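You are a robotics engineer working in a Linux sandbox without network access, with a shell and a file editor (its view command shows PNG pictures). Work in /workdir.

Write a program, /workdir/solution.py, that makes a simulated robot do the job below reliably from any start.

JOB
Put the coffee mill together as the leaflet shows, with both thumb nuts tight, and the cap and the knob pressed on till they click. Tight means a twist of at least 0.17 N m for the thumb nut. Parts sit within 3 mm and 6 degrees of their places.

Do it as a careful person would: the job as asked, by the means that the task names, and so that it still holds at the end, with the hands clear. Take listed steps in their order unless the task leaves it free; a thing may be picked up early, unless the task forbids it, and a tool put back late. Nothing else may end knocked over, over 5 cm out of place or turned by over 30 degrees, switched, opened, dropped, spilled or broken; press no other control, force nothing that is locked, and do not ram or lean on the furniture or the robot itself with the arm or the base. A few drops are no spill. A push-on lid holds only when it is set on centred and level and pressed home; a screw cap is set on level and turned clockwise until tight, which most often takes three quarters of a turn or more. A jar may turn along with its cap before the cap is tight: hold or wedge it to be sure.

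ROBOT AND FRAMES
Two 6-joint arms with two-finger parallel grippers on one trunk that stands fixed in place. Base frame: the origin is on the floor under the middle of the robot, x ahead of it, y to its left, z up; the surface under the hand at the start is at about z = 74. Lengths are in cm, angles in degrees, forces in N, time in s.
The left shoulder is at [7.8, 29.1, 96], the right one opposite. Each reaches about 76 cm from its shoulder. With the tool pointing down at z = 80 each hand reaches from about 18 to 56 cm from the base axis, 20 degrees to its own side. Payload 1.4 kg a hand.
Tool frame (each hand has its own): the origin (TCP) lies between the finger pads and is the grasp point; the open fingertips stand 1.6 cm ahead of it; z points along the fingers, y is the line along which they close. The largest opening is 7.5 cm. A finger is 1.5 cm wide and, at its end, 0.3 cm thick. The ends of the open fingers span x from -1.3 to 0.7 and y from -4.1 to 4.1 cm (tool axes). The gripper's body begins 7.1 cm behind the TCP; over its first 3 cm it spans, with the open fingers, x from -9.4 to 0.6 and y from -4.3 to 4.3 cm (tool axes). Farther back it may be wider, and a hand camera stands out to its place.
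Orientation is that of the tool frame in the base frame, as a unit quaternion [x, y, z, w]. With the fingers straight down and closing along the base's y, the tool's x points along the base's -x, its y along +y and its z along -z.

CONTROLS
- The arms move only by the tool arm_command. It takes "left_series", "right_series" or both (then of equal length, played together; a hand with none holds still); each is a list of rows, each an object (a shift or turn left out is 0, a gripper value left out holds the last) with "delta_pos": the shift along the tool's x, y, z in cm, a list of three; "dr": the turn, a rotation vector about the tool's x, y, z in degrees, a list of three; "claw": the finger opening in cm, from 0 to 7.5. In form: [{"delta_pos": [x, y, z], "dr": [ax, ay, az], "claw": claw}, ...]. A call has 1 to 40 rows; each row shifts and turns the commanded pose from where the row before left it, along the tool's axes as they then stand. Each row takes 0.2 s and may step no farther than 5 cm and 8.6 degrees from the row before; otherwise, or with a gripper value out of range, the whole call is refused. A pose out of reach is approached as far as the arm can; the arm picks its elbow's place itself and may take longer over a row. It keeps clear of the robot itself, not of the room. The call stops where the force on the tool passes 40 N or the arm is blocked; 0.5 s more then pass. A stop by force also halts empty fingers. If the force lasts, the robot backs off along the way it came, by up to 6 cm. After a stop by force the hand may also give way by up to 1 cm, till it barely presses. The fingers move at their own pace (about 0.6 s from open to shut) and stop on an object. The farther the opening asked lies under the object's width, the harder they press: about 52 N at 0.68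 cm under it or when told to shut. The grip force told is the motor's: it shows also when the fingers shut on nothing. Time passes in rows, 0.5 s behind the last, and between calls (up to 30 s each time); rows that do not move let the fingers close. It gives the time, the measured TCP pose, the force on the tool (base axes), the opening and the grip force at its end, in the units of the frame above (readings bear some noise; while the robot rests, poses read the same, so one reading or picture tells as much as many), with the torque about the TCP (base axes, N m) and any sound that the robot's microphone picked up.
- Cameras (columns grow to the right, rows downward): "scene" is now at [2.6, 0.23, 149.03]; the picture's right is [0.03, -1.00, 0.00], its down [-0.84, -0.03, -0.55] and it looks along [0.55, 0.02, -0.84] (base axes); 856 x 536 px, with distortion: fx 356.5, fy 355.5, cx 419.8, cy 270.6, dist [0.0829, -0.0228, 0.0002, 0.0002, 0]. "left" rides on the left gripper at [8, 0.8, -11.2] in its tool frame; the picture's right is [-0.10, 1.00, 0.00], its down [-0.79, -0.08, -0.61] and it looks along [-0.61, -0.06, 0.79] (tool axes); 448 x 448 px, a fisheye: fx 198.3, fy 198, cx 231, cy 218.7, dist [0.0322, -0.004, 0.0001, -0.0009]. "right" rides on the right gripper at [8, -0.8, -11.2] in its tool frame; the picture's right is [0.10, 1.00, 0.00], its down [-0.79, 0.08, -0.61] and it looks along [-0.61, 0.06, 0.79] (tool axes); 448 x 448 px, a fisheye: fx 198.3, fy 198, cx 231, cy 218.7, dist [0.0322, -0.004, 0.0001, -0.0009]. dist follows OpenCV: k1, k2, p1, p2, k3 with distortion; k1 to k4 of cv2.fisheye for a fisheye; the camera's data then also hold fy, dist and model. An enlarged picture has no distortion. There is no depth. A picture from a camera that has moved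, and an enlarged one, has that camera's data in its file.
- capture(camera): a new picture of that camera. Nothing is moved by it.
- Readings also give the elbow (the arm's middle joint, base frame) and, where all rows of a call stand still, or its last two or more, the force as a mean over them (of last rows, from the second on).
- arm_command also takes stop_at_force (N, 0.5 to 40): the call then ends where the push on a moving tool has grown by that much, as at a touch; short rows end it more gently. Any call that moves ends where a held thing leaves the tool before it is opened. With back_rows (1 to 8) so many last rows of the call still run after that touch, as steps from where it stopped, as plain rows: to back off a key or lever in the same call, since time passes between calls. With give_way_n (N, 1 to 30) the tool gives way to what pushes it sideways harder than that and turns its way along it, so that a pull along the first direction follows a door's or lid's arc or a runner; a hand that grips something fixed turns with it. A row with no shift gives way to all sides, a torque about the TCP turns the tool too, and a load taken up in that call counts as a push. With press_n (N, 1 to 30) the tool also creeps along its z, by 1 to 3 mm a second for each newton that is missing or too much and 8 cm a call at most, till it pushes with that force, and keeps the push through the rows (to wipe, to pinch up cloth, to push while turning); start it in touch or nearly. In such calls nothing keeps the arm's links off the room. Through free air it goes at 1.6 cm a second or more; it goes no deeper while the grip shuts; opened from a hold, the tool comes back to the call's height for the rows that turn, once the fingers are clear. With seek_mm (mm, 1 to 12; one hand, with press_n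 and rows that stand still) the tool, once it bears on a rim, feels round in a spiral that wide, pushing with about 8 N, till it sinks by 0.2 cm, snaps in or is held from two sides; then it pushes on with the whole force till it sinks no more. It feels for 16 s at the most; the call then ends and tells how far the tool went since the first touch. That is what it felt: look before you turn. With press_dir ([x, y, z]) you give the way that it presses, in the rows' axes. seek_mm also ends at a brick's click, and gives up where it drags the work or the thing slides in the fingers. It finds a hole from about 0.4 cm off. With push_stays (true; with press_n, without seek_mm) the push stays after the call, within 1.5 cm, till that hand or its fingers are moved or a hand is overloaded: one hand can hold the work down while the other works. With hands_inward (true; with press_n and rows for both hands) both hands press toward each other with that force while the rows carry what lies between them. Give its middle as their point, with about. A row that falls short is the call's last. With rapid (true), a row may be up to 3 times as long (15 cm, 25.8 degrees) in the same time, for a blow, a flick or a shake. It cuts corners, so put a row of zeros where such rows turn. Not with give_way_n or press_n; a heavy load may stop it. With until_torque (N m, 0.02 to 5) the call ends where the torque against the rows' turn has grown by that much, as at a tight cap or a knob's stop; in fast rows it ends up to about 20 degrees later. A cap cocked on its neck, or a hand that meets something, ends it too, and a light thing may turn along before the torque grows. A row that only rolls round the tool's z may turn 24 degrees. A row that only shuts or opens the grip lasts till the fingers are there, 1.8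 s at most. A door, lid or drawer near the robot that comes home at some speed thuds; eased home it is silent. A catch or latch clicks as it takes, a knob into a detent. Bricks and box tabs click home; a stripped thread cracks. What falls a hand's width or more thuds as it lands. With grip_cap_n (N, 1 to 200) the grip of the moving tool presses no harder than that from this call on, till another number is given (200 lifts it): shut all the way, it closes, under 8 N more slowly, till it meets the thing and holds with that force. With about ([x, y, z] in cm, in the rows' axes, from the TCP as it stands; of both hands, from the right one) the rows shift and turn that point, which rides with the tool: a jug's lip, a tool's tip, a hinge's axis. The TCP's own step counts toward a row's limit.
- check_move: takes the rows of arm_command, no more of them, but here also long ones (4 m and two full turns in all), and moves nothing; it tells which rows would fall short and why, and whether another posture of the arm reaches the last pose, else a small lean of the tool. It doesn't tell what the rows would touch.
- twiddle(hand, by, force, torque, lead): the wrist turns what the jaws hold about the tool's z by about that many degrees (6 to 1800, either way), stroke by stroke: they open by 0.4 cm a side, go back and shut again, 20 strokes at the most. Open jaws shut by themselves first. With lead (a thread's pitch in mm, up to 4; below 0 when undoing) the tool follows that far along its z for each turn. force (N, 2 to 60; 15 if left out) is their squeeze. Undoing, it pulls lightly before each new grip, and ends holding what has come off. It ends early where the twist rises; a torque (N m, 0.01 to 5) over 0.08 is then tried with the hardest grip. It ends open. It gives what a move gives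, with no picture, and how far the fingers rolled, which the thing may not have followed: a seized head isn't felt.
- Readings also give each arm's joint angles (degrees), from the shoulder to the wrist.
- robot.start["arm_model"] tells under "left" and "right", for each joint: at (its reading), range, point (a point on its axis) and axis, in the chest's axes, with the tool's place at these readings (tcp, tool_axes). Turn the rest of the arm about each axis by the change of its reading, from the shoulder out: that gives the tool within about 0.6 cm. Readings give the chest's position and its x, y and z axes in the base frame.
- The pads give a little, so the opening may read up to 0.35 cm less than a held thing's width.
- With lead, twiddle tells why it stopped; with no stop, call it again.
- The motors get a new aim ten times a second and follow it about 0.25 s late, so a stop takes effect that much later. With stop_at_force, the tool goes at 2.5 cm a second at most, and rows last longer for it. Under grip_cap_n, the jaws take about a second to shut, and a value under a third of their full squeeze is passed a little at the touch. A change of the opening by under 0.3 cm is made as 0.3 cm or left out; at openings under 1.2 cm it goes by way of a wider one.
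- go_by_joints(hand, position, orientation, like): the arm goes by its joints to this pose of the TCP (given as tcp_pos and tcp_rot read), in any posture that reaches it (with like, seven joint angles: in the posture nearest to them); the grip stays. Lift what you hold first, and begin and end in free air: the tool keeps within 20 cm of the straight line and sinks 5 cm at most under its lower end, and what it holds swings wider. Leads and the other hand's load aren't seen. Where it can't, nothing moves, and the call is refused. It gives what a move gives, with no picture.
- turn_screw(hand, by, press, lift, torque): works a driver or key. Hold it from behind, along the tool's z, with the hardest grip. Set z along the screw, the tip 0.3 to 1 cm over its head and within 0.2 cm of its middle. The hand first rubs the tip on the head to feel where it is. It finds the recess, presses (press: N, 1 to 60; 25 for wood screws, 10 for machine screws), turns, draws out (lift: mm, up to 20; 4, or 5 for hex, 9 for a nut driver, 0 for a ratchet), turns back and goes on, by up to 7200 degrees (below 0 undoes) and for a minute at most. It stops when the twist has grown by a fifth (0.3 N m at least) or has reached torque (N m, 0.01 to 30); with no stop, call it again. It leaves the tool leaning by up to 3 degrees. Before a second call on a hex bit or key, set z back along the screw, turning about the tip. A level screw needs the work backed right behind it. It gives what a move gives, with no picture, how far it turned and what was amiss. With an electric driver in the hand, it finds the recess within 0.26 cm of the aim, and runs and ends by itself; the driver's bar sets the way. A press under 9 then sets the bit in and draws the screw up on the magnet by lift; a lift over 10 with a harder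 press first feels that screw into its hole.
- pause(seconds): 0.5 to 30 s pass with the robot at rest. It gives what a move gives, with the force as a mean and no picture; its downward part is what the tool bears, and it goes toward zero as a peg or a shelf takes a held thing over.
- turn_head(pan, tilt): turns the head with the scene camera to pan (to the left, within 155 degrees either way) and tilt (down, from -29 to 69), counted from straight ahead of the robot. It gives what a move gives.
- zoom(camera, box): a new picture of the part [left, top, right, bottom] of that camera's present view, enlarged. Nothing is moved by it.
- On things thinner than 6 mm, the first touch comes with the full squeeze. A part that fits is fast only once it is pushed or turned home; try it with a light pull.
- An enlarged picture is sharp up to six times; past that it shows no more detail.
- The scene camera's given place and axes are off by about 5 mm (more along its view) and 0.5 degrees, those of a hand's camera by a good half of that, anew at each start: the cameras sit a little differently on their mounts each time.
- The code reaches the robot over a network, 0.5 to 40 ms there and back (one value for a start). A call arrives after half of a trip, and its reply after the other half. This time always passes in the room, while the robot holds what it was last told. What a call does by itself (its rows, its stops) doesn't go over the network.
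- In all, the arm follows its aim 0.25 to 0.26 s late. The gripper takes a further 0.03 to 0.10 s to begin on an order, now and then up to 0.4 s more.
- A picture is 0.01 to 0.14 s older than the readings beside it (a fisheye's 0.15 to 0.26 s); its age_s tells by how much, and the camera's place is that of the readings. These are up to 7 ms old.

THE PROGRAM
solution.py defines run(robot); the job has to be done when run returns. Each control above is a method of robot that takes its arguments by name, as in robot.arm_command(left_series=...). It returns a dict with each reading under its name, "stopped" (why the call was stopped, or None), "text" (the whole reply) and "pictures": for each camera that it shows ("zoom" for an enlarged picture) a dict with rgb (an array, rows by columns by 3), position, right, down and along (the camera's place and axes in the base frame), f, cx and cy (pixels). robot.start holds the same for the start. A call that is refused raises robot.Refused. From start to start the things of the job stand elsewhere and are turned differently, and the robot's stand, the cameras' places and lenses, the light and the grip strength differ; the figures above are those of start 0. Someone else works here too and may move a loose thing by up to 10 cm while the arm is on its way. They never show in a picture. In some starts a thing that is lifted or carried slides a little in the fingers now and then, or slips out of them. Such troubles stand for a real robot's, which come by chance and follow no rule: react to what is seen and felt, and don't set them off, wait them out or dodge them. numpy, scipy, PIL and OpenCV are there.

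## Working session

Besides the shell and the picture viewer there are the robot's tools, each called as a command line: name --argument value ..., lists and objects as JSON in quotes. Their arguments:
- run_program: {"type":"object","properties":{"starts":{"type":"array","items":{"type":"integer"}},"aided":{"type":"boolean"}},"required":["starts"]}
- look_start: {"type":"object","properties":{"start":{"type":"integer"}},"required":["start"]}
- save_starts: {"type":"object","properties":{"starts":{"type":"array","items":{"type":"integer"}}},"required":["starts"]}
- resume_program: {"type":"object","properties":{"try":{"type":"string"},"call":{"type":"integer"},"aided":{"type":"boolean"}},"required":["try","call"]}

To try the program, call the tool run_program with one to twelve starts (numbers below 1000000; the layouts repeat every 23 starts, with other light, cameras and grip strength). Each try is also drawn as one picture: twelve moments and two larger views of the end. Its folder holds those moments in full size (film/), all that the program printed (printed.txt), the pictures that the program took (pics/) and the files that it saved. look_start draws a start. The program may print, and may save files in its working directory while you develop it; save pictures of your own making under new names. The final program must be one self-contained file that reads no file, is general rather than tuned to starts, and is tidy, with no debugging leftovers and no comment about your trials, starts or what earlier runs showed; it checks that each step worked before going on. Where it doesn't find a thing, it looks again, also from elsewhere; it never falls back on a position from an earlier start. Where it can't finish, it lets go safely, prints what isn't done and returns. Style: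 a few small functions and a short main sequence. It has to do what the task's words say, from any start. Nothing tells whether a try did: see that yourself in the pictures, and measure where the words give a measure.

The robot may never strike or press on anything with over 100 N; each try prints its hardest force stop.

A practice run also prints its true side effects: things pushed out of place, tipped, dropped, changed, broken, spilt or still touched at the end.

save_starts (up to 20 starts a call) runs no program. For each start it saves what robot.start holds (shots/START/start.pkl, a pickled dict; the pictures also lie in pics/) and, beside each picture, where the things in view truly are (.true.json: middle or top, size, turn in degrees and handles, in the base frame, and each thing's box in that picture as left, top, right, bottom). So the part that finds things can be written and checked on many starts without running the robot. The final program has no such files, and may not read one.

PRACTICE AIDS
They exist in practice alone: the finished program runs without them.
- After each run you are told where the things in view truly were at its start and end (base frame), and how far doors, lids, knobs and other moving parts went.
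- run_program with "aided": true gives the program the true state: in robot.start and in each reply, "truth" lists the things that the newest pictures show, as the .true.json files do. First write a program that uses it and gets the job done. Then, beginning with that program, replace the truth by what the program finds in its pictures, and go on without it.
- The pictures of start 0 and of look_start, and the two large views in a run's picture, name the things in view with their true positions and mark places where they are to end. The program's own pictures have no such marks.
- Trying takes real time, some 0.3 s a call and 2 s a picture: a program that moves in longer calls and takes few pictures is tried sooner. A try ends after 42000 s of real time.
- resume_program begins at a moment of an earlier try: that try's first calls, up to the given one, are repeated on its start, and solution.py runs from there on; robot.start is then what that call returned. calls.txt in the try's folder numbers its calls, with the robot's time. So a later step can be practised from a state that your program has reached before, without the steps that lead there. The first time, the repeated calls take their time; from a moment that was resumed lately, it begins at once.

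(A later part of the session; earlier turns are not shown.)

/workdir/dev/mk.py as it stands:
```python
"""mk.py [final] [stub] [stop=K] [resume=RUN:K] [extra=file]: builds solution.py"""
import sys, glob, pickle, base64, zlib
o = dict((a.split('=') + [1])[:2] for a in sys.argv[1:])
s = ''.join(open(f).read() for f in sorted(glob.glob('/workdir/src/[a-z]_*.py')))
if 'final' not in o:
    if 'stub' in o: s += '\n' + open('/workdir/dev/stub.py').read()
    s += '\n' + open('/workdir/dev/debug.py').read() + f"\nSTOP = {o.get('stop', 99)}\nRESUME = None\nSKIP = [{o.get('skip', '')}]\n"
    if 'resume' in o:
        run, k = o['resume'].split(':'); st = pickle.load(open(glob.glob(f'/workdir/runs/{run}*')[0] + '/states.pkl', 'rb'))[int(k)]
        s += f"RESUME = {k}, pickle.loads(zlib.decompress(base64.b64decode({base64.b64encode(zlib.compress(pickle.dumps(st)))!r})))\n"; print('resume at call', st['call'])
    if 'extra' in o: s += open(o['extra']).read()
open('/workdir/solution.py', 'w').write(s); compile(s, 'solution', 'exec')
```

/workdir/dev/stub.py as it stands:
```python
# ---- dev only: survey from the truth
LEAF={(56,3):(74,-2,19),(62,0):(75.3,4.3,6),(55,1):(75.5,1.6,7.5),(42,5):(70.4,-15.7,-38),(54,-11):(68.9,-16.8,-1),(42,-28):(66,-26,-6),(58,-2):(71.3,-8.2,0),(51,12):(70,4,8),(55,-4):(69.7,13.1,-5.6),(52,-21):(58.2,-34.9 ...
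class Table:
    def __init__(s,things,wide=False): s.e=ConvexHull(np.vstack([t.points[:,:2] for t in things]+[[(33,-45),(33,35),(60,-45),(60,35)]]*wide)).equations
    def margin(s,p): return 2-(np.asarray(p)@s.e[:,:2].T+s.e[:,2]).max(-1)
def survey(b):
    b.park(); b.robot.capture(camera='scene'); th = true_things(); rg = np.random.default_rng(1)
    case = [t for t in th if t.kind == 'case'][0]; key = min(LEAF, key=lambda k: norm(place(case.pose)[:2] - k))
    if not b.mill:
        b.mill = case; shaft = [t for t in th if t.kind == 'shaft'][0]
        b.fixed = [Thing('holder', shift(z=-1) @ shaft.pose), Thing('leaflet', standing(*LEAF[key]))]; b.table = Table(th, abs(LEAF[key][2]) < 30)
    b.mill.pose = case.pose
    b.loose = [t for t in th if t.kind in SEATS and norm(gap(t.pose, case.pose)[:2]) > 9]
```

View /workdir/tmp/a.png

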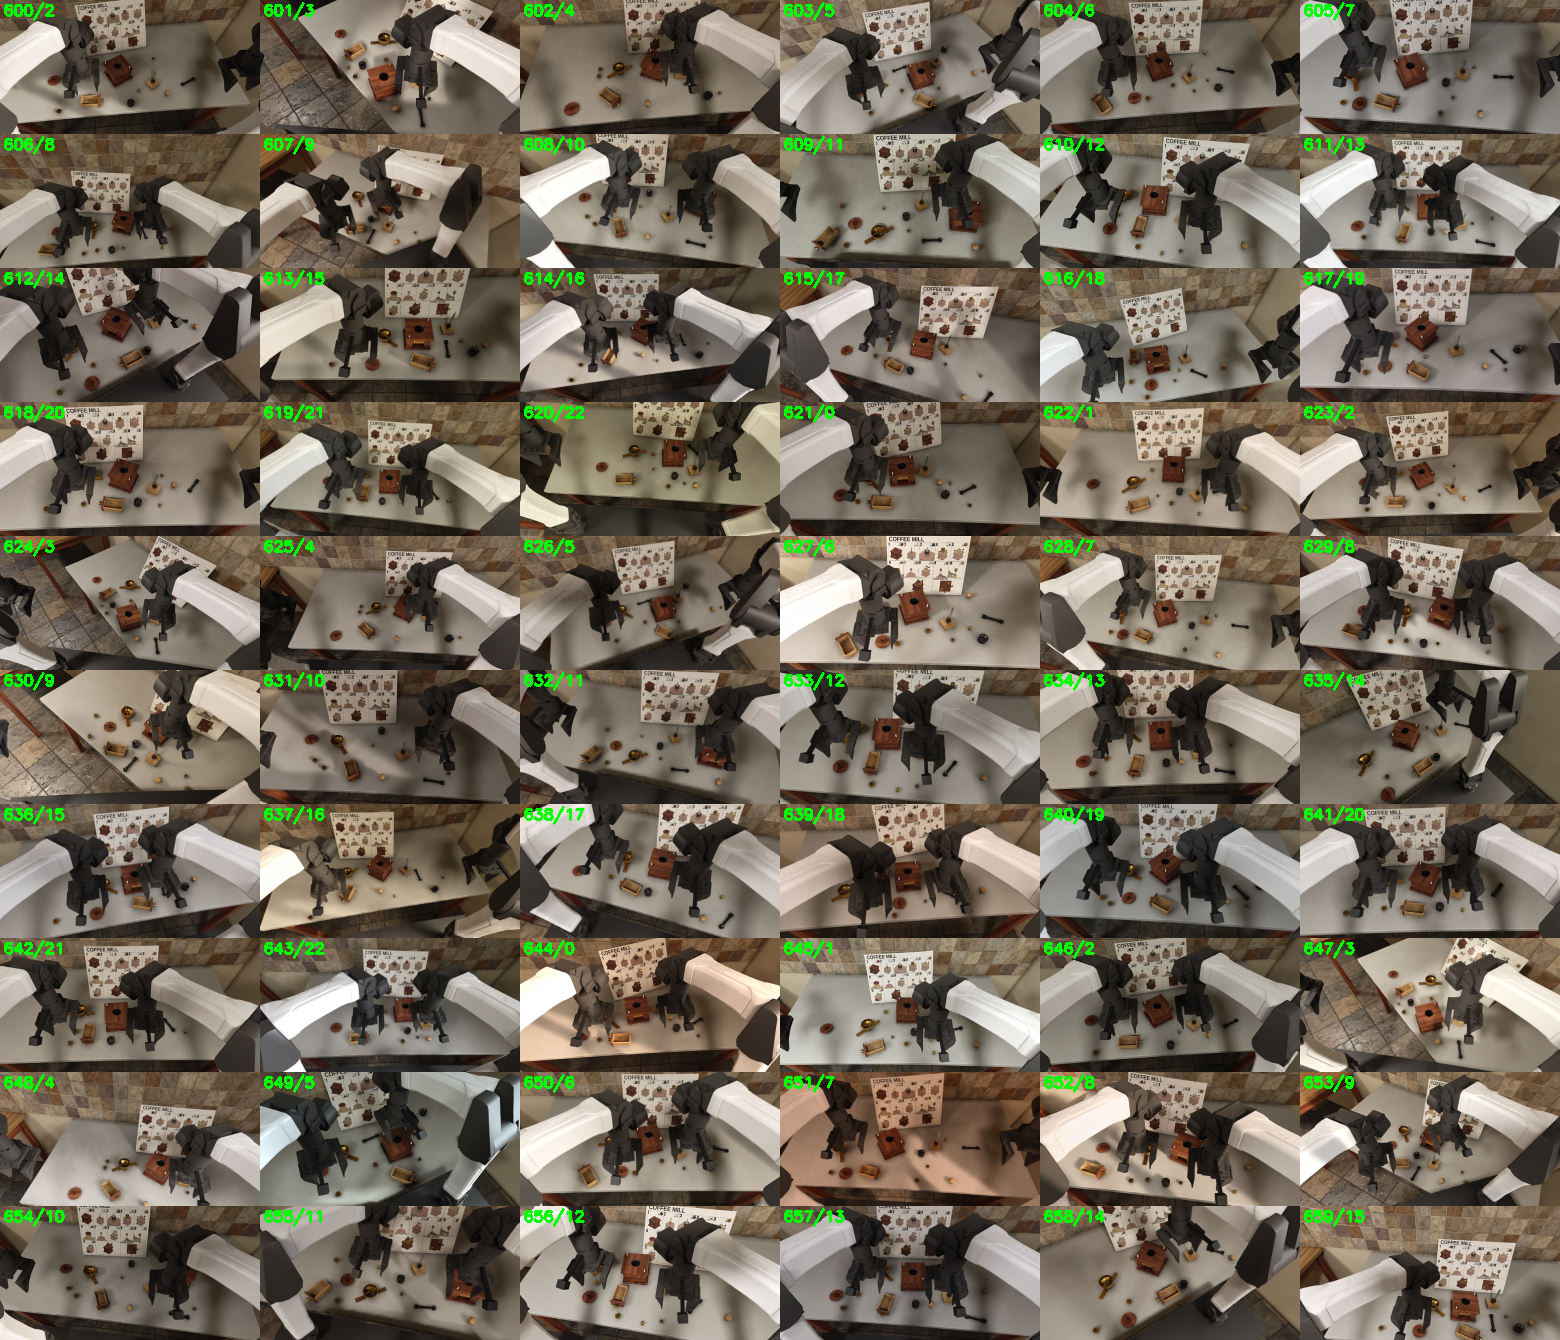

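```bash
cd /workdir; python dev/mk.py; python -c "import solution"
```

```text
(no output)
```

run_program --starts '[38,601,607,614,637,644,651,652]' --aided true

```text
start 38: the program ran to its end; ended at 1618 s after 689 calls; force stops 0; side effects: none; picture: runs/055_start38/film.png
truly, at the start (base frame, cm): coffee mill case middle [52.5, -15.0, 79.7], turned -90.0 degrees; burr shaft middle [58.8, -32.1, 81.7], turned -86.0 degrees; ring burr middle [44.4, -42.6, 75.4], turned -173.0 degrees; bean hopper middle [53.0, 2.0, 76.3], turned -172.0 degrees; hopper lid middle [37.7, 7.9, 74.8], turned -105.0 degrees; mill crank middle [46.4, -30.4, 75.0], turned 178.0 degrees; grounds drawer middle [37.9, -17.3, 76.2], turned -20.0 degrees; thumb nut middle [54.1, 16.8, 74.7], turned 106.0 degrees; thumb nut middle [37.2, 27.9, 74.7], turned 121.0 degrees; shaft cap middle [51.4, -38.3, 74.9], turned 156.0 degrees; crank knob middle [48.2, -49.4, 75.7], turned -148.0 degrees; shaft holder middle [58.8, -32.1, 75.0], turned -86.0 degrees
truly, at the end (base frame, cm): coffee mill case middle [48.9, -0.5, 79.7], turned -139.0 degrees; burr shaft middle [49.0, -0.5, 86.1], turned -47.0 degrees; ring burr middle [48.9, -0.5, 83.3], turned -119.0 degrees; bean hopper middle [49.0, -0.6, 86.0], turned 41.0 degrees; hopper lid middle [49.0, -0.6, 88.7], turned -34.0 degrees; mill crank middle [45.9, -3.5, 91.4], turned -137.0 degrees; grounds drawer middle [47.4, 1.1, 77.4], turned -139.0 degrees; thumb nut middle [49.4, 6.5, 84.8], turned 28.0 degrees; thumb nut middle [48.3, -7.6, 84.8], turned -38.0 degrees; shaft cap middle [49.0, -0.6, 92.8], turned -75.0 degrees; crank knob middle [42.9, -6.3, 92.6], turned -90.0 degrees
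[52 step 1] closer: no spacer [38.0, 29.0, 74.0]
[53 step 1] closer spacer [43.8, 56.4, 74.9] tilt 90 axis -46 share 0.59
[495 step 10] Trouble: the spacer is not where it should be
[505 step 10] closer spacer [63.7, -16.4, 74.5] tilt 0 axis 106 share 0.91
real 2133 cpu 157 MB 346 feels 2

start 601: the program ran to its end; ended at 1780 s after 749 calls; force stops 0; side effects: none; picture: runs/055_start601/film.png
truly, at the start (base frame, cm): coffee mill case middle [42.3, 4.9, 79.7], turned 115.0 degrees; burr shaft middle [45.6, -12.8, 81.7], turned -108.0 degrees; ring burr middle [53.6, 17.9, 75.4], turned 12.0 degrees; bean hopper middle [72.7, 7.8, 76.3], turned 53.0 degrees; hopper lid middle [77.1, 35.6, 74.8], turned 168.0 degrees; steel spacer middle [37.1, -18.0, 74.5], turned -26.0 degrees; mill crank middle [27.9, -13.9, 75.0], turned 8.0 degrees; grounds drawer middle [62.0, 24.3, 76.2], turned -136.0 degrees; thumb nut middle [59.3, 5.3, 74.7], turned 105.0 degrees; thumb nut middle [46.3, 20.8, 74.7], turned 25.0 degrees; shaft cap middle [52.1, 25.6, 74.9], turned 26.0 degrees; crank knob middle [29.5, -1.9, 75.7], turned -161.0 degrees; shaft holder middle [45.6, -12.8, 75.0], turned -108.0 degrees
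truly, at the end (base frame, cm): coffee mill case middle [36.0, 2.3, 79.7], turned -9.0 degrees; burr shaft middle [36.0, 2.3, 86.1], turned -99.0 degrees; ring burr middle [36.0, 2.3, 83.3], turned -57.0 degrees; bean hopper middle [36.0, 2.3, 86.0], turned -9.0 degrees; hopper lid middle [36.0, 2.3, 88.7], turned 99.0 degrees; steel spacer middle [36.0, 2.3, 90.1], turned 72.0 degrees; mill crank middle [40.2, 1.7, 91.4], turned -9.0 degrees; grounds drawer middle [35.8, 0.1, 77.4], turned -9.0 degrees; thumb nut middle [30.4, -1.9, 84.8], turned -21.0 degrees; thumb nut middle [41.7, 6.5, 84.8], turned -37.0 degrees; shaft cap middle [36.0, 2.3, 92.8], turned -15.0 degrees; crank knob middle [44.3, 1.0, 92.6], turned -34.0 degrees
[187 step 4] Trouble: the hopper does not go on
[515 step 9] closer lid [69.5, 35.1, 74.9] tilt 0 axis 34 share 0.88
real 2366 cpu 157 MB 347 feels 2

start 607: the program ran to its end; ended at 1756 s after 737 calls; force stops 0; side effects: none; picture: runs/055_start607/film.png
truly, at the start (base frame, cm): coffee mill case middle [52.3, -21.1, 79.7], turned -135.0 degrees; burr shaft middle [35.4, -16.3, 81.7], turned -134.0 degrees; ring burr middle [44.6, -7.6, 75.4], turned 99.0 degrees; bean hopper middle [65.7, -3.7, 76.3], turned -41.0 degrees; hopper lid middle [57.8, 7.0, 74.8], turned 71.0 degrees; steel spacer middle [25.8, -31.5, 74.5], turned -127.0 degrees; mill crank middle [33.0, -4.0, 75.0], turned 137.0 degrees; grounds drawer middle [41.4, 4.3, 76.2], turned 164.0 degrees; thumb nut middle [66.0, 15.4, 74.7], turned -41.0 degrees; thumb nut middle [51.1, 18.2, 74.7], turned -106.0 degrees; shaft cap middle [20.1, -30.6, 74.9], turned 79.0 degrees; crank knob middle [23.4, -16.9, 75.7], turned 95.0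 degrees; shaft holder middle [35.4, -16.3, 75.0], turned -134.0 degrees
truly, at the end (base frame, cm): coffee mill case middle [47.6, 3.1, 79.7], turned -131.0 degrees; burr shaft middle [47.7, 3.1, 86.1], turned -40.0 degrees; bean hopper middle [47.7, 3.2, 86.0], turned 48.0 degrees; hopper lid middle [47.7, 3.2, 88.7], turned 77.0 degrees; steel spacer middle [47.7, 3.2, 90.1], turned -168.0 degrees; mill crank middle [44.9, 0.0, 91.4], turned -130.0 degrees; grounds drawer middle [46.0, 4.6, 77.4], turned -131.0 degrees; thumb nut middle [48.1, -3.9, 84.8], turned -63.0 degrees; thumb nut middle [47.2, 10.2, 84.8], turned -147.0 degrees; shaft cap middle [47.7, 3.1, 92.8], turned 175.0 degrees; crank knob middle [42.2, -3.2, 92.6], turned -158.0 degrees
[38 step 1] Trouble: the lid has been moved
[49 step 1] closer hopper [65.9, -3.5, 76.3] tilt 0 axis -179 share 0.85
[192 step 4] Trouble: the hopper has slid in the fingers
real 2264 cpu 180 MB 335 feels 3

start 614: the program ran to its end; ended at 1612 s after 697 calls; force stops 0; side effects: none; picture: runs/055_start614/film.png
truly, at the start (base frame, cm): coffee mill case middle [59.0, -6.8, 79.7], turned 49.0 degrees; burr shaft middle [56.7, -25.0, 81.7], turned -66.0 degrees; ring burr middle [37.7, -40.0, 75.4], turned -133.0 degrees; bean hopper middle [60.4, 16.6, 76.3], turned -101.0 degrees; hopper lid middle [57.2, 31.3, 74.8], turned 2.0 degrees; steel spacer middle [46.1, -49.4, 74.5], turned 49.0 degrees; mill crank middle [51.4, -33.0, 75.0], turned -174.0 degrees; grounds drawer middle [43.8, 17.2, 76.2], turned -118.0 degrees; thumb nut middle [41.4, 34.3, 74.7], turned 102.0 degrees; thumb nut middle [32.4, 38.4, 74.7], turned -73.0 degrees; shaft cap middle [37.6,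 -12.7, 74.9], turned -9.0 degrees; crank knob middle [42.4, -3.9, 75.7], turned 49.0 degrees; shaft holder middle [56.7, -25.0, 75.0], turned -66.0 degrees
truly, at the end (base frame, cm): coffee mill case middle [41.4, 1.5, 79.7], turned 18.0 degrees; burr shaft middle [41.4, 1.5, 86.1], turned -118.0 degrees; ring burr middle [41.5, 1.5, 83.3], turned -12.0 degrees; bean hopper middle [41.4, 1.6, 86.0], turned -162.0 degrees; hopper lid middle [41.4, 1.6, 88.7], turned -40.0 degrees; steel spacer middle [41.4, 1.6, 90.1], turned 138.0 degrees; mill crank middle [45.2, -0.4, 91.4], turned -28.0 degrees; grounds drawer middle [42.1, -0.6, 77.4], turned 18.0 degrees; thumb nut middle [38.2, -4.8, 84.8], turned -37.0 degrees; thumb nut middle [44.7, 7.8, 84.8], turned 156.0 degrees; shaft cap middle [41.4, 1.6, 92.8], turned -67.0 degrees; crank knob middle [48.8, -2.3, 92.6], turned 36.0 degrees
real 2172 cpu 130 MB 312 feels 2

start 637: the program ran to its end; ended at 1600 s after 690 calls; force stops 0; side effects: none; picture: runs/055_start637/film.png
truly, at the start (base frame, cm): coffee mill case middle [59.0, -6.8, 79.7], turned 49.0 degrees; burr shaft middle [56.7, -25.0, 81.7], turned -66.0 degrees; ring burr middle [37.7, -40.0, 75.4], turned -133.0 degrees; bean hopper middle [60.4, 16.6, 76.3], turned -101.0 degrees; hopper lid middle [57.2, 31.3, 74.8], turned 2.0 degrees; steel spacer middle [46.1, -49.4, 74.5], turned 49.0 degrees; mill crank middle [51.4, -33.0, 75.0], turned -174.0 degrees; grounds drawer middle [43.8, 17.2, 76.2], turned -118.0 degrees; thumb nut middle [41.4, 34.3, 74.7], turned 102.0 degrees; thumb nut middle [32.4, 38.4, 74.7], turned -73.0 degrees; shaft cap middle [37.6, -12.7, 74.9], turned -9.0 degrees; crank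 knob middle [42.4, -3.9, 75.7], turned 49.0 degrees
truly, at the end (base frame, cm): coffee mill case middle [41.6, 1.3, 79.7], turned 21.0 degrees; burr shaft middle [41.6, 1.3, 86.1], turned -68.0 degrees; ring burr middle [41.7, 1.3, 83.3], turned -38.0 degrees; bean hopper middle [41.6, 1.3, 86.0], turned -159.0 degrees; hopper lid middle [41.6, 1.3, 88.7], turned -38.0 degrees; steel spacer middle [41.6, 1.3, 90.1], turned 130.0 degrees; mill crank middle [45.5, 2.9, 91.4], turned 22.0 degrees; grounds drawer middle [42.3, -0.8, 77.4], turned 21.0 degrees; thumb nut middle [44.6, 7.8, 84.8], turned 10.0 degrees; thumb nut middle [38.7, -5.1, 84.8], turned 163.0 degrees; shaft cap middle [41.6, 1.4, 92.8], turned -18.0 degrees; crank knob middle [49.4, 4.5, 92.6], turned -66.0 degrees
[608 step 16] Trouble: the fingers did not close on the drawer
[618 step 16] closer drawer [50.0, 15.9, 76.1] tilt 0 axis 5 share 0.80
real 2077 cpu 143 MB 356 feels 1

start 644: the program ran to its end; ended at 1585 s after 695 calls; force stops 1, the hardest at 72 N; side effects: none; picture: runs/055_start644/film.png
truly, at the start (base frame, cm): coffee mill case middle [55.6, 2.8, 79.7], turned -83.0 degrees; burr shaft middle [58.6, -10.3, 81.7], turned -109.0 degrees; ring burr middle [43.5, -20.0, 75.4], turned -13.0 degrees; bean hopper middle [51.5, 20.0, 76.3], turned 2.0 degrees; hopper lid middle [42.6, 33.9, 74.8], turned -73.0 degrees; steel spacer middle [38.2, -31.6, 74.5], turned -56.0 degrees; mill crank middle [47.5, -32.6, 75.0], turned -61.0 degrees; grounds drawer middle [37.8, 13.1, 76.2], turned 178.0 degrees; thumb nut middle [62.9, 32.6, 74.7], turned 46.0 degrees; thumb nut middle [38.9, 24.4, 74.7], turned -173.0 degrees; shaft cap middle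 [51.3, -23.8, 74.9], turned -151.0 degrees; crank knob middle [50.6, -17.6, 75.7], turned -29.0 degrees; shaft holder middle [58.6, -10.3, 75.0], turned -109.0 degrees
truly, at the end (base frame, cm): coffee mill case middle [49.0, 2.4, 79.7], turned -130.0 degrees; ring burr middle [49.0, 2.4, 83.3], turned 52.0 degrees; bean hopper middle [49.1, 2.4, 86.0], turned 50.0 degrees; hopper lid middle [49.1, 2.4, 88.7], turned -22.0 degrees; steel spacer middle [49.1, 2.3, 90.1], turned 11.0 degrees; mill crank middle [46.3, -0.9, 91.4], turned -131.0 degrees; grounds drawer middle [47.2, 3.7, 77.4], turned -130.0 degrees; thumb nut middle [48.3, 9.5, 84.8], turned -25.0 degrees; thumb nut middle [49.6, -4.6, 84.8], turned 63.0 degrees; shaft cap middle [49.1, 2.3, 92.8], turned -41.0 degrees; crank knob middle [43.6, -3.9, 92.6], turned -12.0 degrees
[45 step 1] Trouble: the drawer is not where it should be
real 2112 cpu 120 MB 312 feels 4

start 651: the program ran to its end; ended at 1418 s after 640 calls; force stops 0; side effects: none; picture: runs/055_start651/film.png
truly, at the start (base frame, cm): coffee mill case middle [50.8, 12.0, 79.7], turned 29.0 degrees; burr shaft middle [53.3, -15.1, 81.7], turned -102.0 degrees; ring burr middle [47.2, -6.5, 75.4], turned 55.0 degrees; bean hopper middle [47.3, 41.9, 76.3], turned 155.0 degrees; hopper lid middle [32.7, 35.4, 74.8], turned -105.0 degrees; steel spacer middle [39.1, -10.3, 74.5], turned 13.0 degrees; mill crank middle [53.4, -36.9, 75.0], turned -87.0 degrees; grounds drawer middle [33.3, 21.5, 76.2], turned -13.0 degrees; thumb nut middle [30.3, -4.1, 74.7], turned 134.0 degrees; thumb nut middle [32.7, 43.1, 74.7], turned -10.0 degrees; shaft cap middle [58.7, -22.0, 74.9], turned -116.0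 degrees; crank knob middle [30.6, -22.5, 75.7], turned -11.0 degrees; shaft holder middle [53.3, -15.1, 75.0], turned -102.0 degrees
truly, at the end (base frame, cm): coffee mill case middle [35.2, 8.5, 79.7], turned 26.0 degrees; burr shaft middle [35.2, 8.5, 86.1], turned -61.0 degrees; ring burr middle [35.3, 8.5, 83.3], turned 65.0 degrees; bean hopper middle [35.2, 8.5, 86.0], turned 26.0 degrees; hopper lid middle [35.2, 8.5, 88.7], turned 124.0 degrees; steel spacer middle [35.2, 8.5, 90.1], turned 7.0 degrees; mill crank middle [38.9, 10.6, 91.3], turned 29.0 degrees; grounds drawer middle [36.2, 6.6, 77.4], turned 26.0 degrees; thumb nut middle [33.0, 1.8, 84.8], turned 143.0 degrees; thumb nut middle [37.5, 15.2, 84.8], turned 169.0 degrees; shaft cap middle [35.3, 8.5, 92.8], turned -72.0 degrees; crank knob middle [42.5, 12.6, 92.6], turned 77.0 degrees
real 1946 cpu 109 MB 312 feels 2

start 652: the program ran to its end; ended at 1674 s after 731 calls; force stops 0; side effects: none; picture: runs/055_start652/film.png
truly, at the start (base frame, cm): coffee mill case middle [54.9, -3.6, 79.7], turned -110.0 degrees; burr shaft middle [63.8, -19.1, 81.7], turned -102.0 degrees; ring burr middle [36.4, 5.2, 75.4], turned -82.0 degrees; bean hopper middle [53.9, 17.7, 76.3], turned 134.0 degrees; hopper lid middle [54.1, 42.9, 74.8], turned 122.0 degrees; steel spacer middle [37.6, -2.1, 74.5], turned 161.0 degrees; mill crank middle [48.1, -17.4, 75.0], turned -169.0 degrees; grounds drawer middle [38.9, 41.7, 76.2], turned -11.0 degrees; thumb nut middle [37.2, 14.4, 74.7], turned 33.0 degrees; thumb nut middle [35.8, 22.3, 74.7], turned 159.0 degrees; shaft cap middle [36.1, -27.2, 74.9], turned -101.0 degrees; crank knob middle [49.8, -34.9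, 75.7], turned 116.0 degrees
truly, at the end (base frame, cm): coffee mill case middle [49.7, -4.2, 79.7], turned -130.0 degrees; ring burr middle [49.7, -4.2, 83.3], turned -106.0 degrees; bean hopper middle [49.8, -4.2, 86.0], turned 50.0 degrees; hopper lid middle [49.8, -4.2, 88.7], turned 35.0 degrees; steel spacer middle [49.8, -4.3, 90.1], turned -132.0 degrees; mill crank middle [46.9, -7.5, 91.3], turned -132.0 degrees; grounds drawer middle [48.0, -2.7, 77.4], turned -130.0 degrees; thumb nut middle [49.0, 2.9, 84.8], turned -86.0 degrees; thumb nut middle [50.3, -11.2, 84.8], turned 101.0 degrees; shaft cap middle [49.8, -4.4, 92.8], turned 11.0 degrees; crank knob middle [44.2, -10.5, 92.6], turned 150.0 degrees
[44 step 1] Trouble: the hopper slipped out of the fingers
[55 step 1] closer hopper [52.5, 17.8, 76.3] tilt 0 axis 15 share 0.84
[144 step 4] Trouble: the hopper has slid in the fingers
real 2299 cpu 172 MB 334 feels 3
```

```bash
cd /workdir; sed -n 300,420p src/i_steps.py; grep -n "step 1[1-5]\]" runs/055_start614/log.txt | cut -c1-210 | grep -v "    see\|settle" | head -70
```

```text
    while twists[-1] < TIGHT and sum(twist > 0.68 * TIGHT for twist in twists[-12:]) < 6:
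        if angle >= length:
            arm.follow([stroke(angle)])
            arm.follow([shift(z=lift) @ stroke(max(back, 0)) for back in np.arange(angle, -16, -8)], claw=3.3)
            arm.grip(0)
            angle, lift = 0, np.clip(lift + 0.6 * gap(arm.pose, stroke(0))[2], -0.4, 0.6)
        to_go = (nut.pose[2, 3] - NUT_HOME) / PITCH * 360
        if not 1.9 < arm.width < 2.45 or to_go < -2500:
            raise Trouble("the nut does not follow the fingers")
        step = min(length - angle, max(to_go - 450, (TIGHT - max(*twists[-2:], 0.08)) / WIND_UP, 3))
        reply = arm.follow([stroke(on) for on in np.linspace(angle, angle + step, int(step / 8) + 2)[1:]], force=(0, 0, -4))
        twists.append(reply[arm.side + "_wrist_torque"][2])
        angle, nut.pose = angle + step, shift(z=-PITCH * step / 360) @ nut.pose
    arm.follow([arm.pose])


def tighten(bench):
    """Screws the last nut down."""
    def stroke(angle):
        return shift(z=max(nut.pose[2, 3] - NUT_HOME - 0.35, 0)) @ mill.pose @ stud @ turn(z=-angle) @ STROKES[lean, first]

    mill, nut = bench.mill, bench.mill.part("nut")
    stud = turn(z=bearing(place(nut.pose)) - 45) @ shift(5, 5, NUT_HOME + 0.2)
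    lengths = np.array([stroke_lengths(side, mill.pose @ stud) for side in SHOULDER])
    (side, lean, first), length = np.unravel_index(lengths.argmax(), lengths.shape), lengths.max()
    if length < 20:
        raise Trouble("no arm gets at the nut")
    arm, up = bench.use(list(SHOULDER)[side]), shift(z=2.2)
    bench.approach(arm, inv(mill.pose) @ up @ stroke(length / 2), claw=3.3)
    for angles in np.arange(length / 2, length, 8), np.arange(length, 0, -8):
        arm.follow([up @ stroke(angle) for angle in angles])
        bench.watch_mill(arm)
    arm.settle(up @ stroke(0), 0.15)
    with arm.leaving(np.array([0, 0, 1])):
        arm.ease(stroke(0))
        screw_down(arm, nut, stroke, length)
    nut.pose = shift(*place(nut.pose)[:2], NUT_HOME)
    arm.expect(ON_TABLE)
    bench.watch_mill(arm)
    check_seated(bench, arm, nut)


def choose_way(bench, ways, width):
    """The arm for, and the best of, some ways that are given in the mill's frame."""
    choice = best_way(bench.mill.pose @ ways, width, bench.points(bench.mill), 1)
    if not choice:
        raise Trouble("no arm gets at the mill")
    return bench.use(choice[0]), ways[choice[1]]


def press_cap(bench):
    """Presses on top of the cap with the shut fingers as upright as can be, harder and harder till it clicks."""
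    mill, presses = bench.mill, seated("cap").pose @ PRESSES
    ways = next((ways for ways in presses if best_way(mill.pose @ ways, 0.3, bench.points(mill))), np.vstack(presses))
    arm, (touch, close, above) = choose_way(bench, ways, 0.3)
    bench.approach(arm, above, claw=0.25)
    arm.settle(mill.pose @ above, 0.2)
    bench.watch_mill(arm)
    arm.settle(mill.pose @ close)
    bench.heard.clear()
    with arm.leaving(np.array([0, 0, 2.5])):
        arm.ease(mill.pose @ touch)
        start = arm.pose
        for force in range(3, 37, 3):
            arm.follow([start] * 2, force=(0, 0, -force))
            if bench.heard & CLICKS:
                return
    raise Trouble("the cap did not click")


def pinch_knob(bench):
    """Pinches the knob onto the crank, as a push from above would lever the cap off, and turns the crank straight."""
    mill, off = bench.mill, yaw(bench.mill.part("crank").pose)
    arm, (pinch, before) = choose_way(bench, seated("crank").pose @ turn(z=off) @ PINCHES, 7)
    bench.approach(arm, before, claw=7.2)
    arm.settle(mill.pose @ before, 0.15)
    bench.heard -= CLICKS
    with arm.leaving(-arm.pose[:3, 2]):
        arm.ease(mill.pose @ pinch)
        for force in 6, 12, 18, 25, 35, 50:
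            arm.grip(0, force)
            if bench.heard & CLICKS:
                break
        if abs(arm.width - 4.25) > 0.3:
            raise Trouble("the knob did not go home")
        if abs(off) > 1.2:
            arm.move(mill.pose @ turn(z=-off - 0.7 * np.sign(off)) @ pinch, 0.2)
        arm.grip(7.2)
    return arm


def press_knob(bench):
    """Presses the knob on, and looks whether it and the cap sit and the crank points as in the leaflet."""
    crank, cap, knob = map(bench.mill.part, ("crank", "cap", "knob"))
    for within in 1.8, 2.5, 4:
        arm = pinch_knob(bench)
        bench.view_mill(arm)
        knob.pose = shift(*see_crank(bench, arm, crank) - [0, 0, 0.2])
        check_seated(bench, arm, knob)
        check_seated(bench, arm, cap)
        if "pop" in bench.heard:
            press_cap(bench)
        elif abs(yaw(crank.pose)) < within:
            return
    raise Trouble("the crank does not point as in the leaflet")


def shut_drawer(bench):
    """Pushes the drawer home by its knob."""
    mill, drawer = bench.mill, bench.mill.part("drawer")
    arm, (shut, before) = choose_way(bench, PUSHES, 0.4)
    bench.approach(arm, before, claw=0.4)
    arm.settle(mill.pose @ before, 0.15)
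    with arm.leaving(carry(turn(z=yaw(mill.pose)), (0, -0.5, 0.3))):
        arm.ease(mill.pose @ shift(y=0.5) @ shut)
        arm.play(shaken([arm.posture(arm.pose, 4 * mill.pose[:3, 1])] * 8, 0.8, 0))
        drawer.pose = shift(0, SHUT, drawer.pose[2, 3])
    bench.approach(arm, shift(z=9) @ before, claw=6)
    check_seated(bench, arm, drawer)
```

```bash
cd /workdir; grep -n "step" runs/055_start614/log.txt | tail -3| cut -c1-200; wc -l runs/055_start614/log.txt; awk '/crank/{f=1} f' runs/055_start614/log.txt | tail -75 | cut -c1-190; sed -n 1,60p dev/debug.py | cut -c1-220
```

```text
575 runs/055_start614/log.txt
[606 1372s]     ease settle [-0.03  0.03 -0.19 -0.04  0.02  0.27]
[607 1374s]     ease settle [ 0.11 -0.03 -0.05 -0.08  0.13  0.11]
[608 1376s]     ease settle [-0.06  0.01 -0.07  0.06  0.10  0.05]
[609 1379s]     ease slide_home [-0.04 -0.10  0.20 -0.11 -0.12  0.00]
[610 1382s]     ease slide_home [-0.02 -0.00  0.03  0.06  0.10  0.05]
[613 1384s]   check_seated l knob 0.88 [-0.00  0.04 -0.19 -0.50  0.08  0.56] 
[613 1384s]   TRUE case [-0.35 -0.17  0.09  0.68] shaft[-0.0, 0.0, 5.4]y-90t0 ring[0.1, -0.0, 7.9]y-30t0 hopper[0.0, 0.1, 9.7]y-135t0 lid[0.0, 0.1, 13.9]y-58t0 spacer[0.0, 0.1, 15.6]y130t2 c
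[613 1384s] STEP 15 pressing it on
[616 1399s]   watch r case 0.65 [ 0.02  0.09 -0.24 -0.72  0.09 -0.34] [0.3, 0.1, 0.2, -5.4, 2.1, 3.4, -2.1, 0.1, 0.6, 0.1, 0.2, 0.0]
[618 1403s]   watch r case 0.66 [-0.13 -0.19  0.09 -0.24  0.06 -0.67] [0.3, 0.2, 0.2, -5.6, 2.0, 3.4, -2.1, -0.0, 0.6, 0.1, 0.1, -0.0]
[619 1406s]     ease settle [ 0.17  0.02 -0.01 -0.21  0.03 -0.24]
[620 1408s]     ease settle [ 0.08 -0.04 -0.01  0.03 -0.00 -0.05]
[621 1413s]     ease pinch_knob [-0.04 -0.03 -0.02  0.19 -0.01 -0.06]
[622 1418s]     grip (0, 6) 4.46
[623 1420s]   >> heard: snap
[623 1420s]     grip (0, 12) 4.3
[624 1421s]     grip (7.2,) 7.22
[627 1430s]   watch r case 0.76 [ 0.14 -0.13 -0.03 -0.29 -0.13  0.58] [0.3, 0.1, 0.1, -5.4, 2.1, 3.4, -2.1, 0.0, 0.5, 0.1, 0.2, 0.0]
[628 1430s]   check_seated r crank 0.81 [-0.03  0.05  0.18  0.01  1.28  0.01] 
[628 1430s]   TRUE case [-0.34 -0.20  0.09  0.79] shaft[-0.0, 0.0, 5.4]y-90t0 ring[0.1, -0.0, 7.9]y-30t0 hopper[0.0, 0.1, 9.7]y-135t0 lid[0.0, 0.1, 13.9]y-58t0 spacer[0.0, 0.1, 15.6]y131t1 c
[629 1430s]   check_seated r knob 0.91 [-0.01  0.01 -0.01 -2.23  4.07 -0.14] 
[629 1430s]   TRUE case [-0.34 -0.20  0.09  0.79] shaft[-0.0, 0.0, 5.4]y-90t0 ring[0.1, -0.0, 7.9]y-30t0 hopper[0.0, 0.1, 9.7]y-135t0 lid[0.0, 0.1, 13.9]y-58t0 spacer[0.0, 0.1, 15.6]y131t1 c
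[630 1430s]   check_seated r cap 0.79 [-0.15 -0.13  0.28  0.48  0.37 -0.01] 
[630 1430s]   TRUE case [-0.34 -0.20  0.09  0.79] shaft[-0.0, 0.0, 5.4]y-90t0 ring[0.1, -0.0, 7.9]y-30t0 hopper[0.0, 0.1, 9.7]y-135t0 lid[0.0, 0.1, 13.9]y-58t0 spacer[0.0, 0.1, 15.6]y131t1 c
[630 1430s] STEP 16 the drawer
[631 1439s] pick left drawer [43.79 17.22 74.00] lean 35 w 6.29 q [-14.00  26.00 135.00 -10.00   9.00  13.00]
[633 1445s]   watch l drawer 0.76 [ 0.04  0.01 -0.03  0.35  0.79 -0.08] [-0.0, 0.8, 0.2, -5.5, -0.7, -1.3, -2.0, -0.1, 0.5, 0.4, -0.7, -0.0]
[634 1449s]     ease settle [-0.23  0.11 -0.18 -0.11  0.30  0.32]
[635 1452s]     ease settle [ 0.05  0.01 -0.05 -0.00  0.09 -0.14]
[636 1452s]   watch l drawer 0.77 [-0.03  0.07 -0.01  0.15  0.37  0.06] [-0.0, 0.8, 0.1, -5.6, -0.6, -1.3, -2.0, -0.1, 0.5, 0.4, -0.7, -0.0]
[637 1456s]     ease reach_down [ 0.07  0.02  0.04  0.19  0.06 -0.09]
[638 1458s]     grip (0,) 6.32
[640 1460s]   see_load l drawer 0.63 [ 0.03  0.02 -0.06 -0.38 -0.09 -0.15] 
[640 1460s] put down [50.00 21.00 74.00] -60
[642 1467s]   see_load l drawer 0.71 [-0.04  0.02  0.00  0.17  0.29  0.12] 
[643 1470s]     ease settle [-0.37  0.11 -0.38  0.00  0.96 -0.06]
[644 1473s]     ease settle [ 0.13 -0.10  0.07 -0.09 -0.07  0.21]
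[645 1475s]     ease settle [-0.10  0.01  0.05 -0.02 -0.02 -0.02]
[646 1478s]     ease put_down [ 0.16  0.01  0.21 -0.07 -0.41  0.05]
[649 1488s] pick right drawer [50.00 21.00 74.00] lean 46 w 6.29 q [52.00 71.00 53.00 18.00 14.00 12.00]
[652 1501s]   watch r drawer 0.79 [ 0.30  0.37  0.34  0.42  0.19 -0.74] [0.3, 0.1, -0.1, -5.2, 1.9, 3.4, -2.2, 0.0, 0.4, 0.1, 0.2, 0.0]
[653 1505s]     ease settle [-0.01  0.06  0.09  0.33  0.04  0.11]
[654 1505s]   watch r drawer 0.74 [ 0.06 -0.10  0.09  0.41  0.03  0.23] [0.3, 0.4, -0.0, -5.3, 1.9, 3.4, -2.2, 0.0, 0.5, 0.1, 0.0, 0.0]
[655 1509s]     ease reach_down [ 0.02  0.09  0.06  0.19 -0.06 -0.18]
[656 1511s]     grip (0,) 6.32
[658 1513s]   see_load r drawer 0.75 [-0.18 -0.13  0.07  0.42 -0.56 -0.96] 
[662 1534s]   watch r case 0.65 [ 0.04 -0.22  0.19  0.93  0.80 -0.26] [0.3, 0.5, -0.0, -5.3, 1.9, 3.4, -2.2, 0.0, 0.5, 0.1, 0.0, 0.0]
[664 1538s]   watch r case 0.89 [-0.21 -0.05  0.05  0.66  0.62  0.31] [0.4, 0.4, -0.0, -5.4, 2.0, 3.4, -2.2, 0.0, 0.5, 0.1, 0.1, 0.0]
[665 1538s]   see_load r drawer 0.78 [-0.08 -0.05 -0.30 -3.41 -1.07  0.75] 
[666 1542s]     ease settle [-0.14 -0.17 -0.39 -0.37  0.33 -0.15]
[667 1545s]     ease settle [ 0.21 -0.01  0.23 -0.14 -0.46  0.28]
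[668 1547s]     ease settle [-0.15 -0.01 -0.16  0.03  0.18 -0.05]
[669 1547s]   see_load r drawer 0.75 [-0.01 -0.03  0.04  0.34 -0.05  0.22] 
[670 1547s]   watch r case 0.78 [-0.23  0.16  0.07  0.75  0.79  0.48] [0.4, 0.4, -0.1, -5.4, 2.0, 3.3, -2.2, 0.0, 0.5, 0.0, 0.1, 0.0]
[671 1550s]     ease settle [-0.07  0.08  0.04 -0.18  0.13 -0.00]
[672 1553s]     ease settle [ 0.01 -0.01  0.06  0.10 -0.07 -0.01]
[673 1556s]     ease slide_home [-0.01  0.18  0.30  0.76 -0.01 -0.10]
[674 1558s]     ease slide_home [-0.02  0.19  0.36  0.71  0.14 -0.23]
[675 1561s]     ease slide_home [ 0.02  0.11  0.35  0.59 -0.02  0.11]
[676 1564s]     ease slide_home [0.02 0.17 0.28 0.66 0.12 0.04]
[677 1566s]     ease slide_home [-0.04  0.23  0.24  0.83  0.14 -0.08]
[678 1569s]     ease slide_home [-0.04  0.24  0.20  0.95  0.26 -0.07]
[679 1572s]     ease slide_home [ 0.11  0.06  0.38  0.24 -0.03  0.12]
[682 1576s]   check_seated r drawer 0.87 [ 0.21 -0.21  0.12  0.30  0.11 -0.38] 
[682 1576s]   TRUE case [-0.32 -0.05  0.07  0.80] shaft[-0.0, 0.0, 5.4]y-136t0 ring[0.1, -0.0, 7.9]y-30t0 hopper[0.0, 0.1, 9.7]y-135t0 lid[0.0, 0.1, 13.9]y-58t0 spacer[0.0, 0.1, 15.6]y120t0 
[682 1576s] STEP 17 shutting it
[684 1581s]   watch r case 0.70 [ 0.01  0.14 -0.06  0.15 -0.24  0.23] [0.4, 0.3, -0.2, -5.4, 2.1, 3.3, -2.2, 0.0, 0.5, -0.0, 0.1, 0.0]
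[686 1584s]   watch r case 0.69 [-0.01  0.13  0.01  0.73  0.28 -0.09] [0.3, 0.3, -0.2, -5.4, 2.1, 3.3, -2.2, 0.0, 0.5, -0.0, 0.1, 0.0]
[687 1587s]     ease settle [-0.14 -0.09 -0.24  0.02  0.29 -0.21]
[688 1589s]     ease settle [ 0.04 -0.05  0.09 -0.04 -0.09 -0.09]
[689 1594s]     ease shut_drawer [ 0.27 -0.72 -0.17 -1.38 -0.39 -0.91]
[693 1601s]   watch r case 0.69 [ 0.21 -0.07  0.07 -0.11 -0.27 -0.24] [0.3, 0.3, -0.2, -5.4, 2.1, 3.3, -2.2, 0.0, 0.5, -0.0, 0.1, 0.0]
[695 1604s]   watch r case 0.69 [-0.05 -0.01  0.04  0.05 -0.12 -0.10] [0.4, 0.3, -0.1, -5.4, 2.1, 3.3, -2.2, 0.0, 0.5, -0.0, 0.1, 0.0]
[696 1604s]   check_seated r drawer 0.72 [-0.10 -0.37  0.20 -1.80 -0.16  1.06] 
[696 1604s]   TRUE case [-0.38 -0.11  0.08  0.92] shaft[-0.0, 0.0, 5.4]y-136t0 ring[0.1, -0.0, 7.9]y-30t0 hopper[0.0, 0.1, 9.7]y-135t0 lid[0.0, 0.1, 13.9]y-58t0 spacer[0.0, 0.1, 15.6]y120t0 
# ---- dev only: logging wrappers
import pickle, time, traceback, base64, sys, zlib
np.set_printoptions(suppress=True, precision=2, linewidth=250, floatmode='fixed')
LOG = []
def say(*a):
    LOG.append(f'[{REC.ncalls()} {REC.t:.0f}s] ' + ' '.join(str(x) for x in a))
class Rec:
    def __init__(s, robot):
        s.robot, s.start, s.Refused, s.log, s.npic, s.truth, s.t, s.base = robot, robot.start, robot.Refused, [], 0, {}, 0, 0
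        s.keep('start', {}, robot.start)
    def keep(s, name, kw, r):
        e = {k: v for k, v in r.items() if k != 'pictures'}; s.t = r.get('t', s.t)
        e['pictures'] = {c: {k: v for k, v in p.items() if k != 'rgb'} for c, p in r['pictures'].items()}
        if name != 'start':
            for p in e['pictures'].values():
                p['index'] = s.npic; s.npic += 1
        if r['pictures']: s.last = r.get('truth', [])
        s.log.append((name, kw, e))
        skip = ('t: ', 'tcp_', 'contact_force', 'wrist_torque', 'grip_width', 'grip_force', 'joint angles', 'elbow', 'chest', 'head pan', 'joints allow', 'mean force', 'stops so far')
        if name in ('arm_command', 'go_by_joints'):
            for l in r['text'].split('\n'):
                if l and not any(k in l[:26] for k in skip): say('  >>', l[:170])
    def __getattr__(s, name):
        def call(**kw):
            r = getattr(s.robot, name)(**kw); s.keep(name, kw, r); return r
        return call
    def note(s, what, **kw): s.log.append(('note', dict(what=what, **kw), {'pictures': {}}))
    def ncalls(s): return s.base + sum(1 for e in s.log if e[0] not in ('note', 'start'))
def true_things():
    out = []
    for t in REC.last:
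        n = t['name'].split()[-1].replace('burr', 'ring')
        if n not in MODEL or n == 'leaflet': continue
        T = shift(*t['centre'][:2], t['foot_top_z'][0]) @ turn(z=t['yaw'])
        th = Thing(n, T @ shift(-4.2) if n == 'crank' else T @ turn(z=45) if n == 'hopper' else T); th.tilt = t.get('tilt'); out.append(th)
    return out
def plain(t): return (t.kind, t.pose.copy(), [plain(p) for p in t.parts])
def unplain(t): return Thing(t[0], t[1], [unplain(p) for p in t[2]])
def wrap_fn(name, before=None, after=None, owner=None):
    f = getattr(owner, name) if owner else globals()[name]
    def g(*a, **k):
        if before: before(*a, **k)
        r = f(*a, **k)
        if after: after(r, *a, **k)
        return r
    setattr(owner, name, g) if owner else globals().__setitem__(name, g)
LAST = {}
wrap_fn('refine', after=lambda r, model, pose, pictures, spread, others=(), *a, **k: LAST.update(fit=r, pic=pictures[0], others=others, model=model))
def show():
    pic, fit = LAST['pic'], LAST['fit']; im = (255 * (pic.rgb / 255.)**0.7).astype(np.uint8).copy()
    for u in pic.trace(LAST['model'], fit.pose, LAST['others'], 6)[0]: cv2.circle(im, tuple(np.round(u * 16).astype(int)), 9, (0, 255, 0), -1, cv2.LINE_AA, 4)
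    cv2.imwrite(f'v{REC.ncalls():04d}.jpg', im[::-1, ::-1, ::-1], [cv2.IMWRITE_JPEG_QUALITY, 90])
_see = Arm.see
def see(arm, thing, spread, *a, **k):
    try: return _see(arm, thing, spread, *a, **k)
    finally:
        fit = LAST['fit']; show(); who = sys._getframe(1).f_code.co_name
        REC.note('see', side=arm.side, who=who, thing=plain(thing), fit=fit.pose, share=fit.share, cam=LAST['pic'].pose, tool=arm.pose, width=arm.width, load=arm.load and plain(arm.load), things=[plain(t) for t in BENCH.
        say(f'  {who} {arm.side[0]} {thing.kind} {fit.share:.2f}', gap(thing.pose, fit.pose), ERRORS[arm.side].round(1).tolist() if who == 'watch' else '')
Arm.see = see
```

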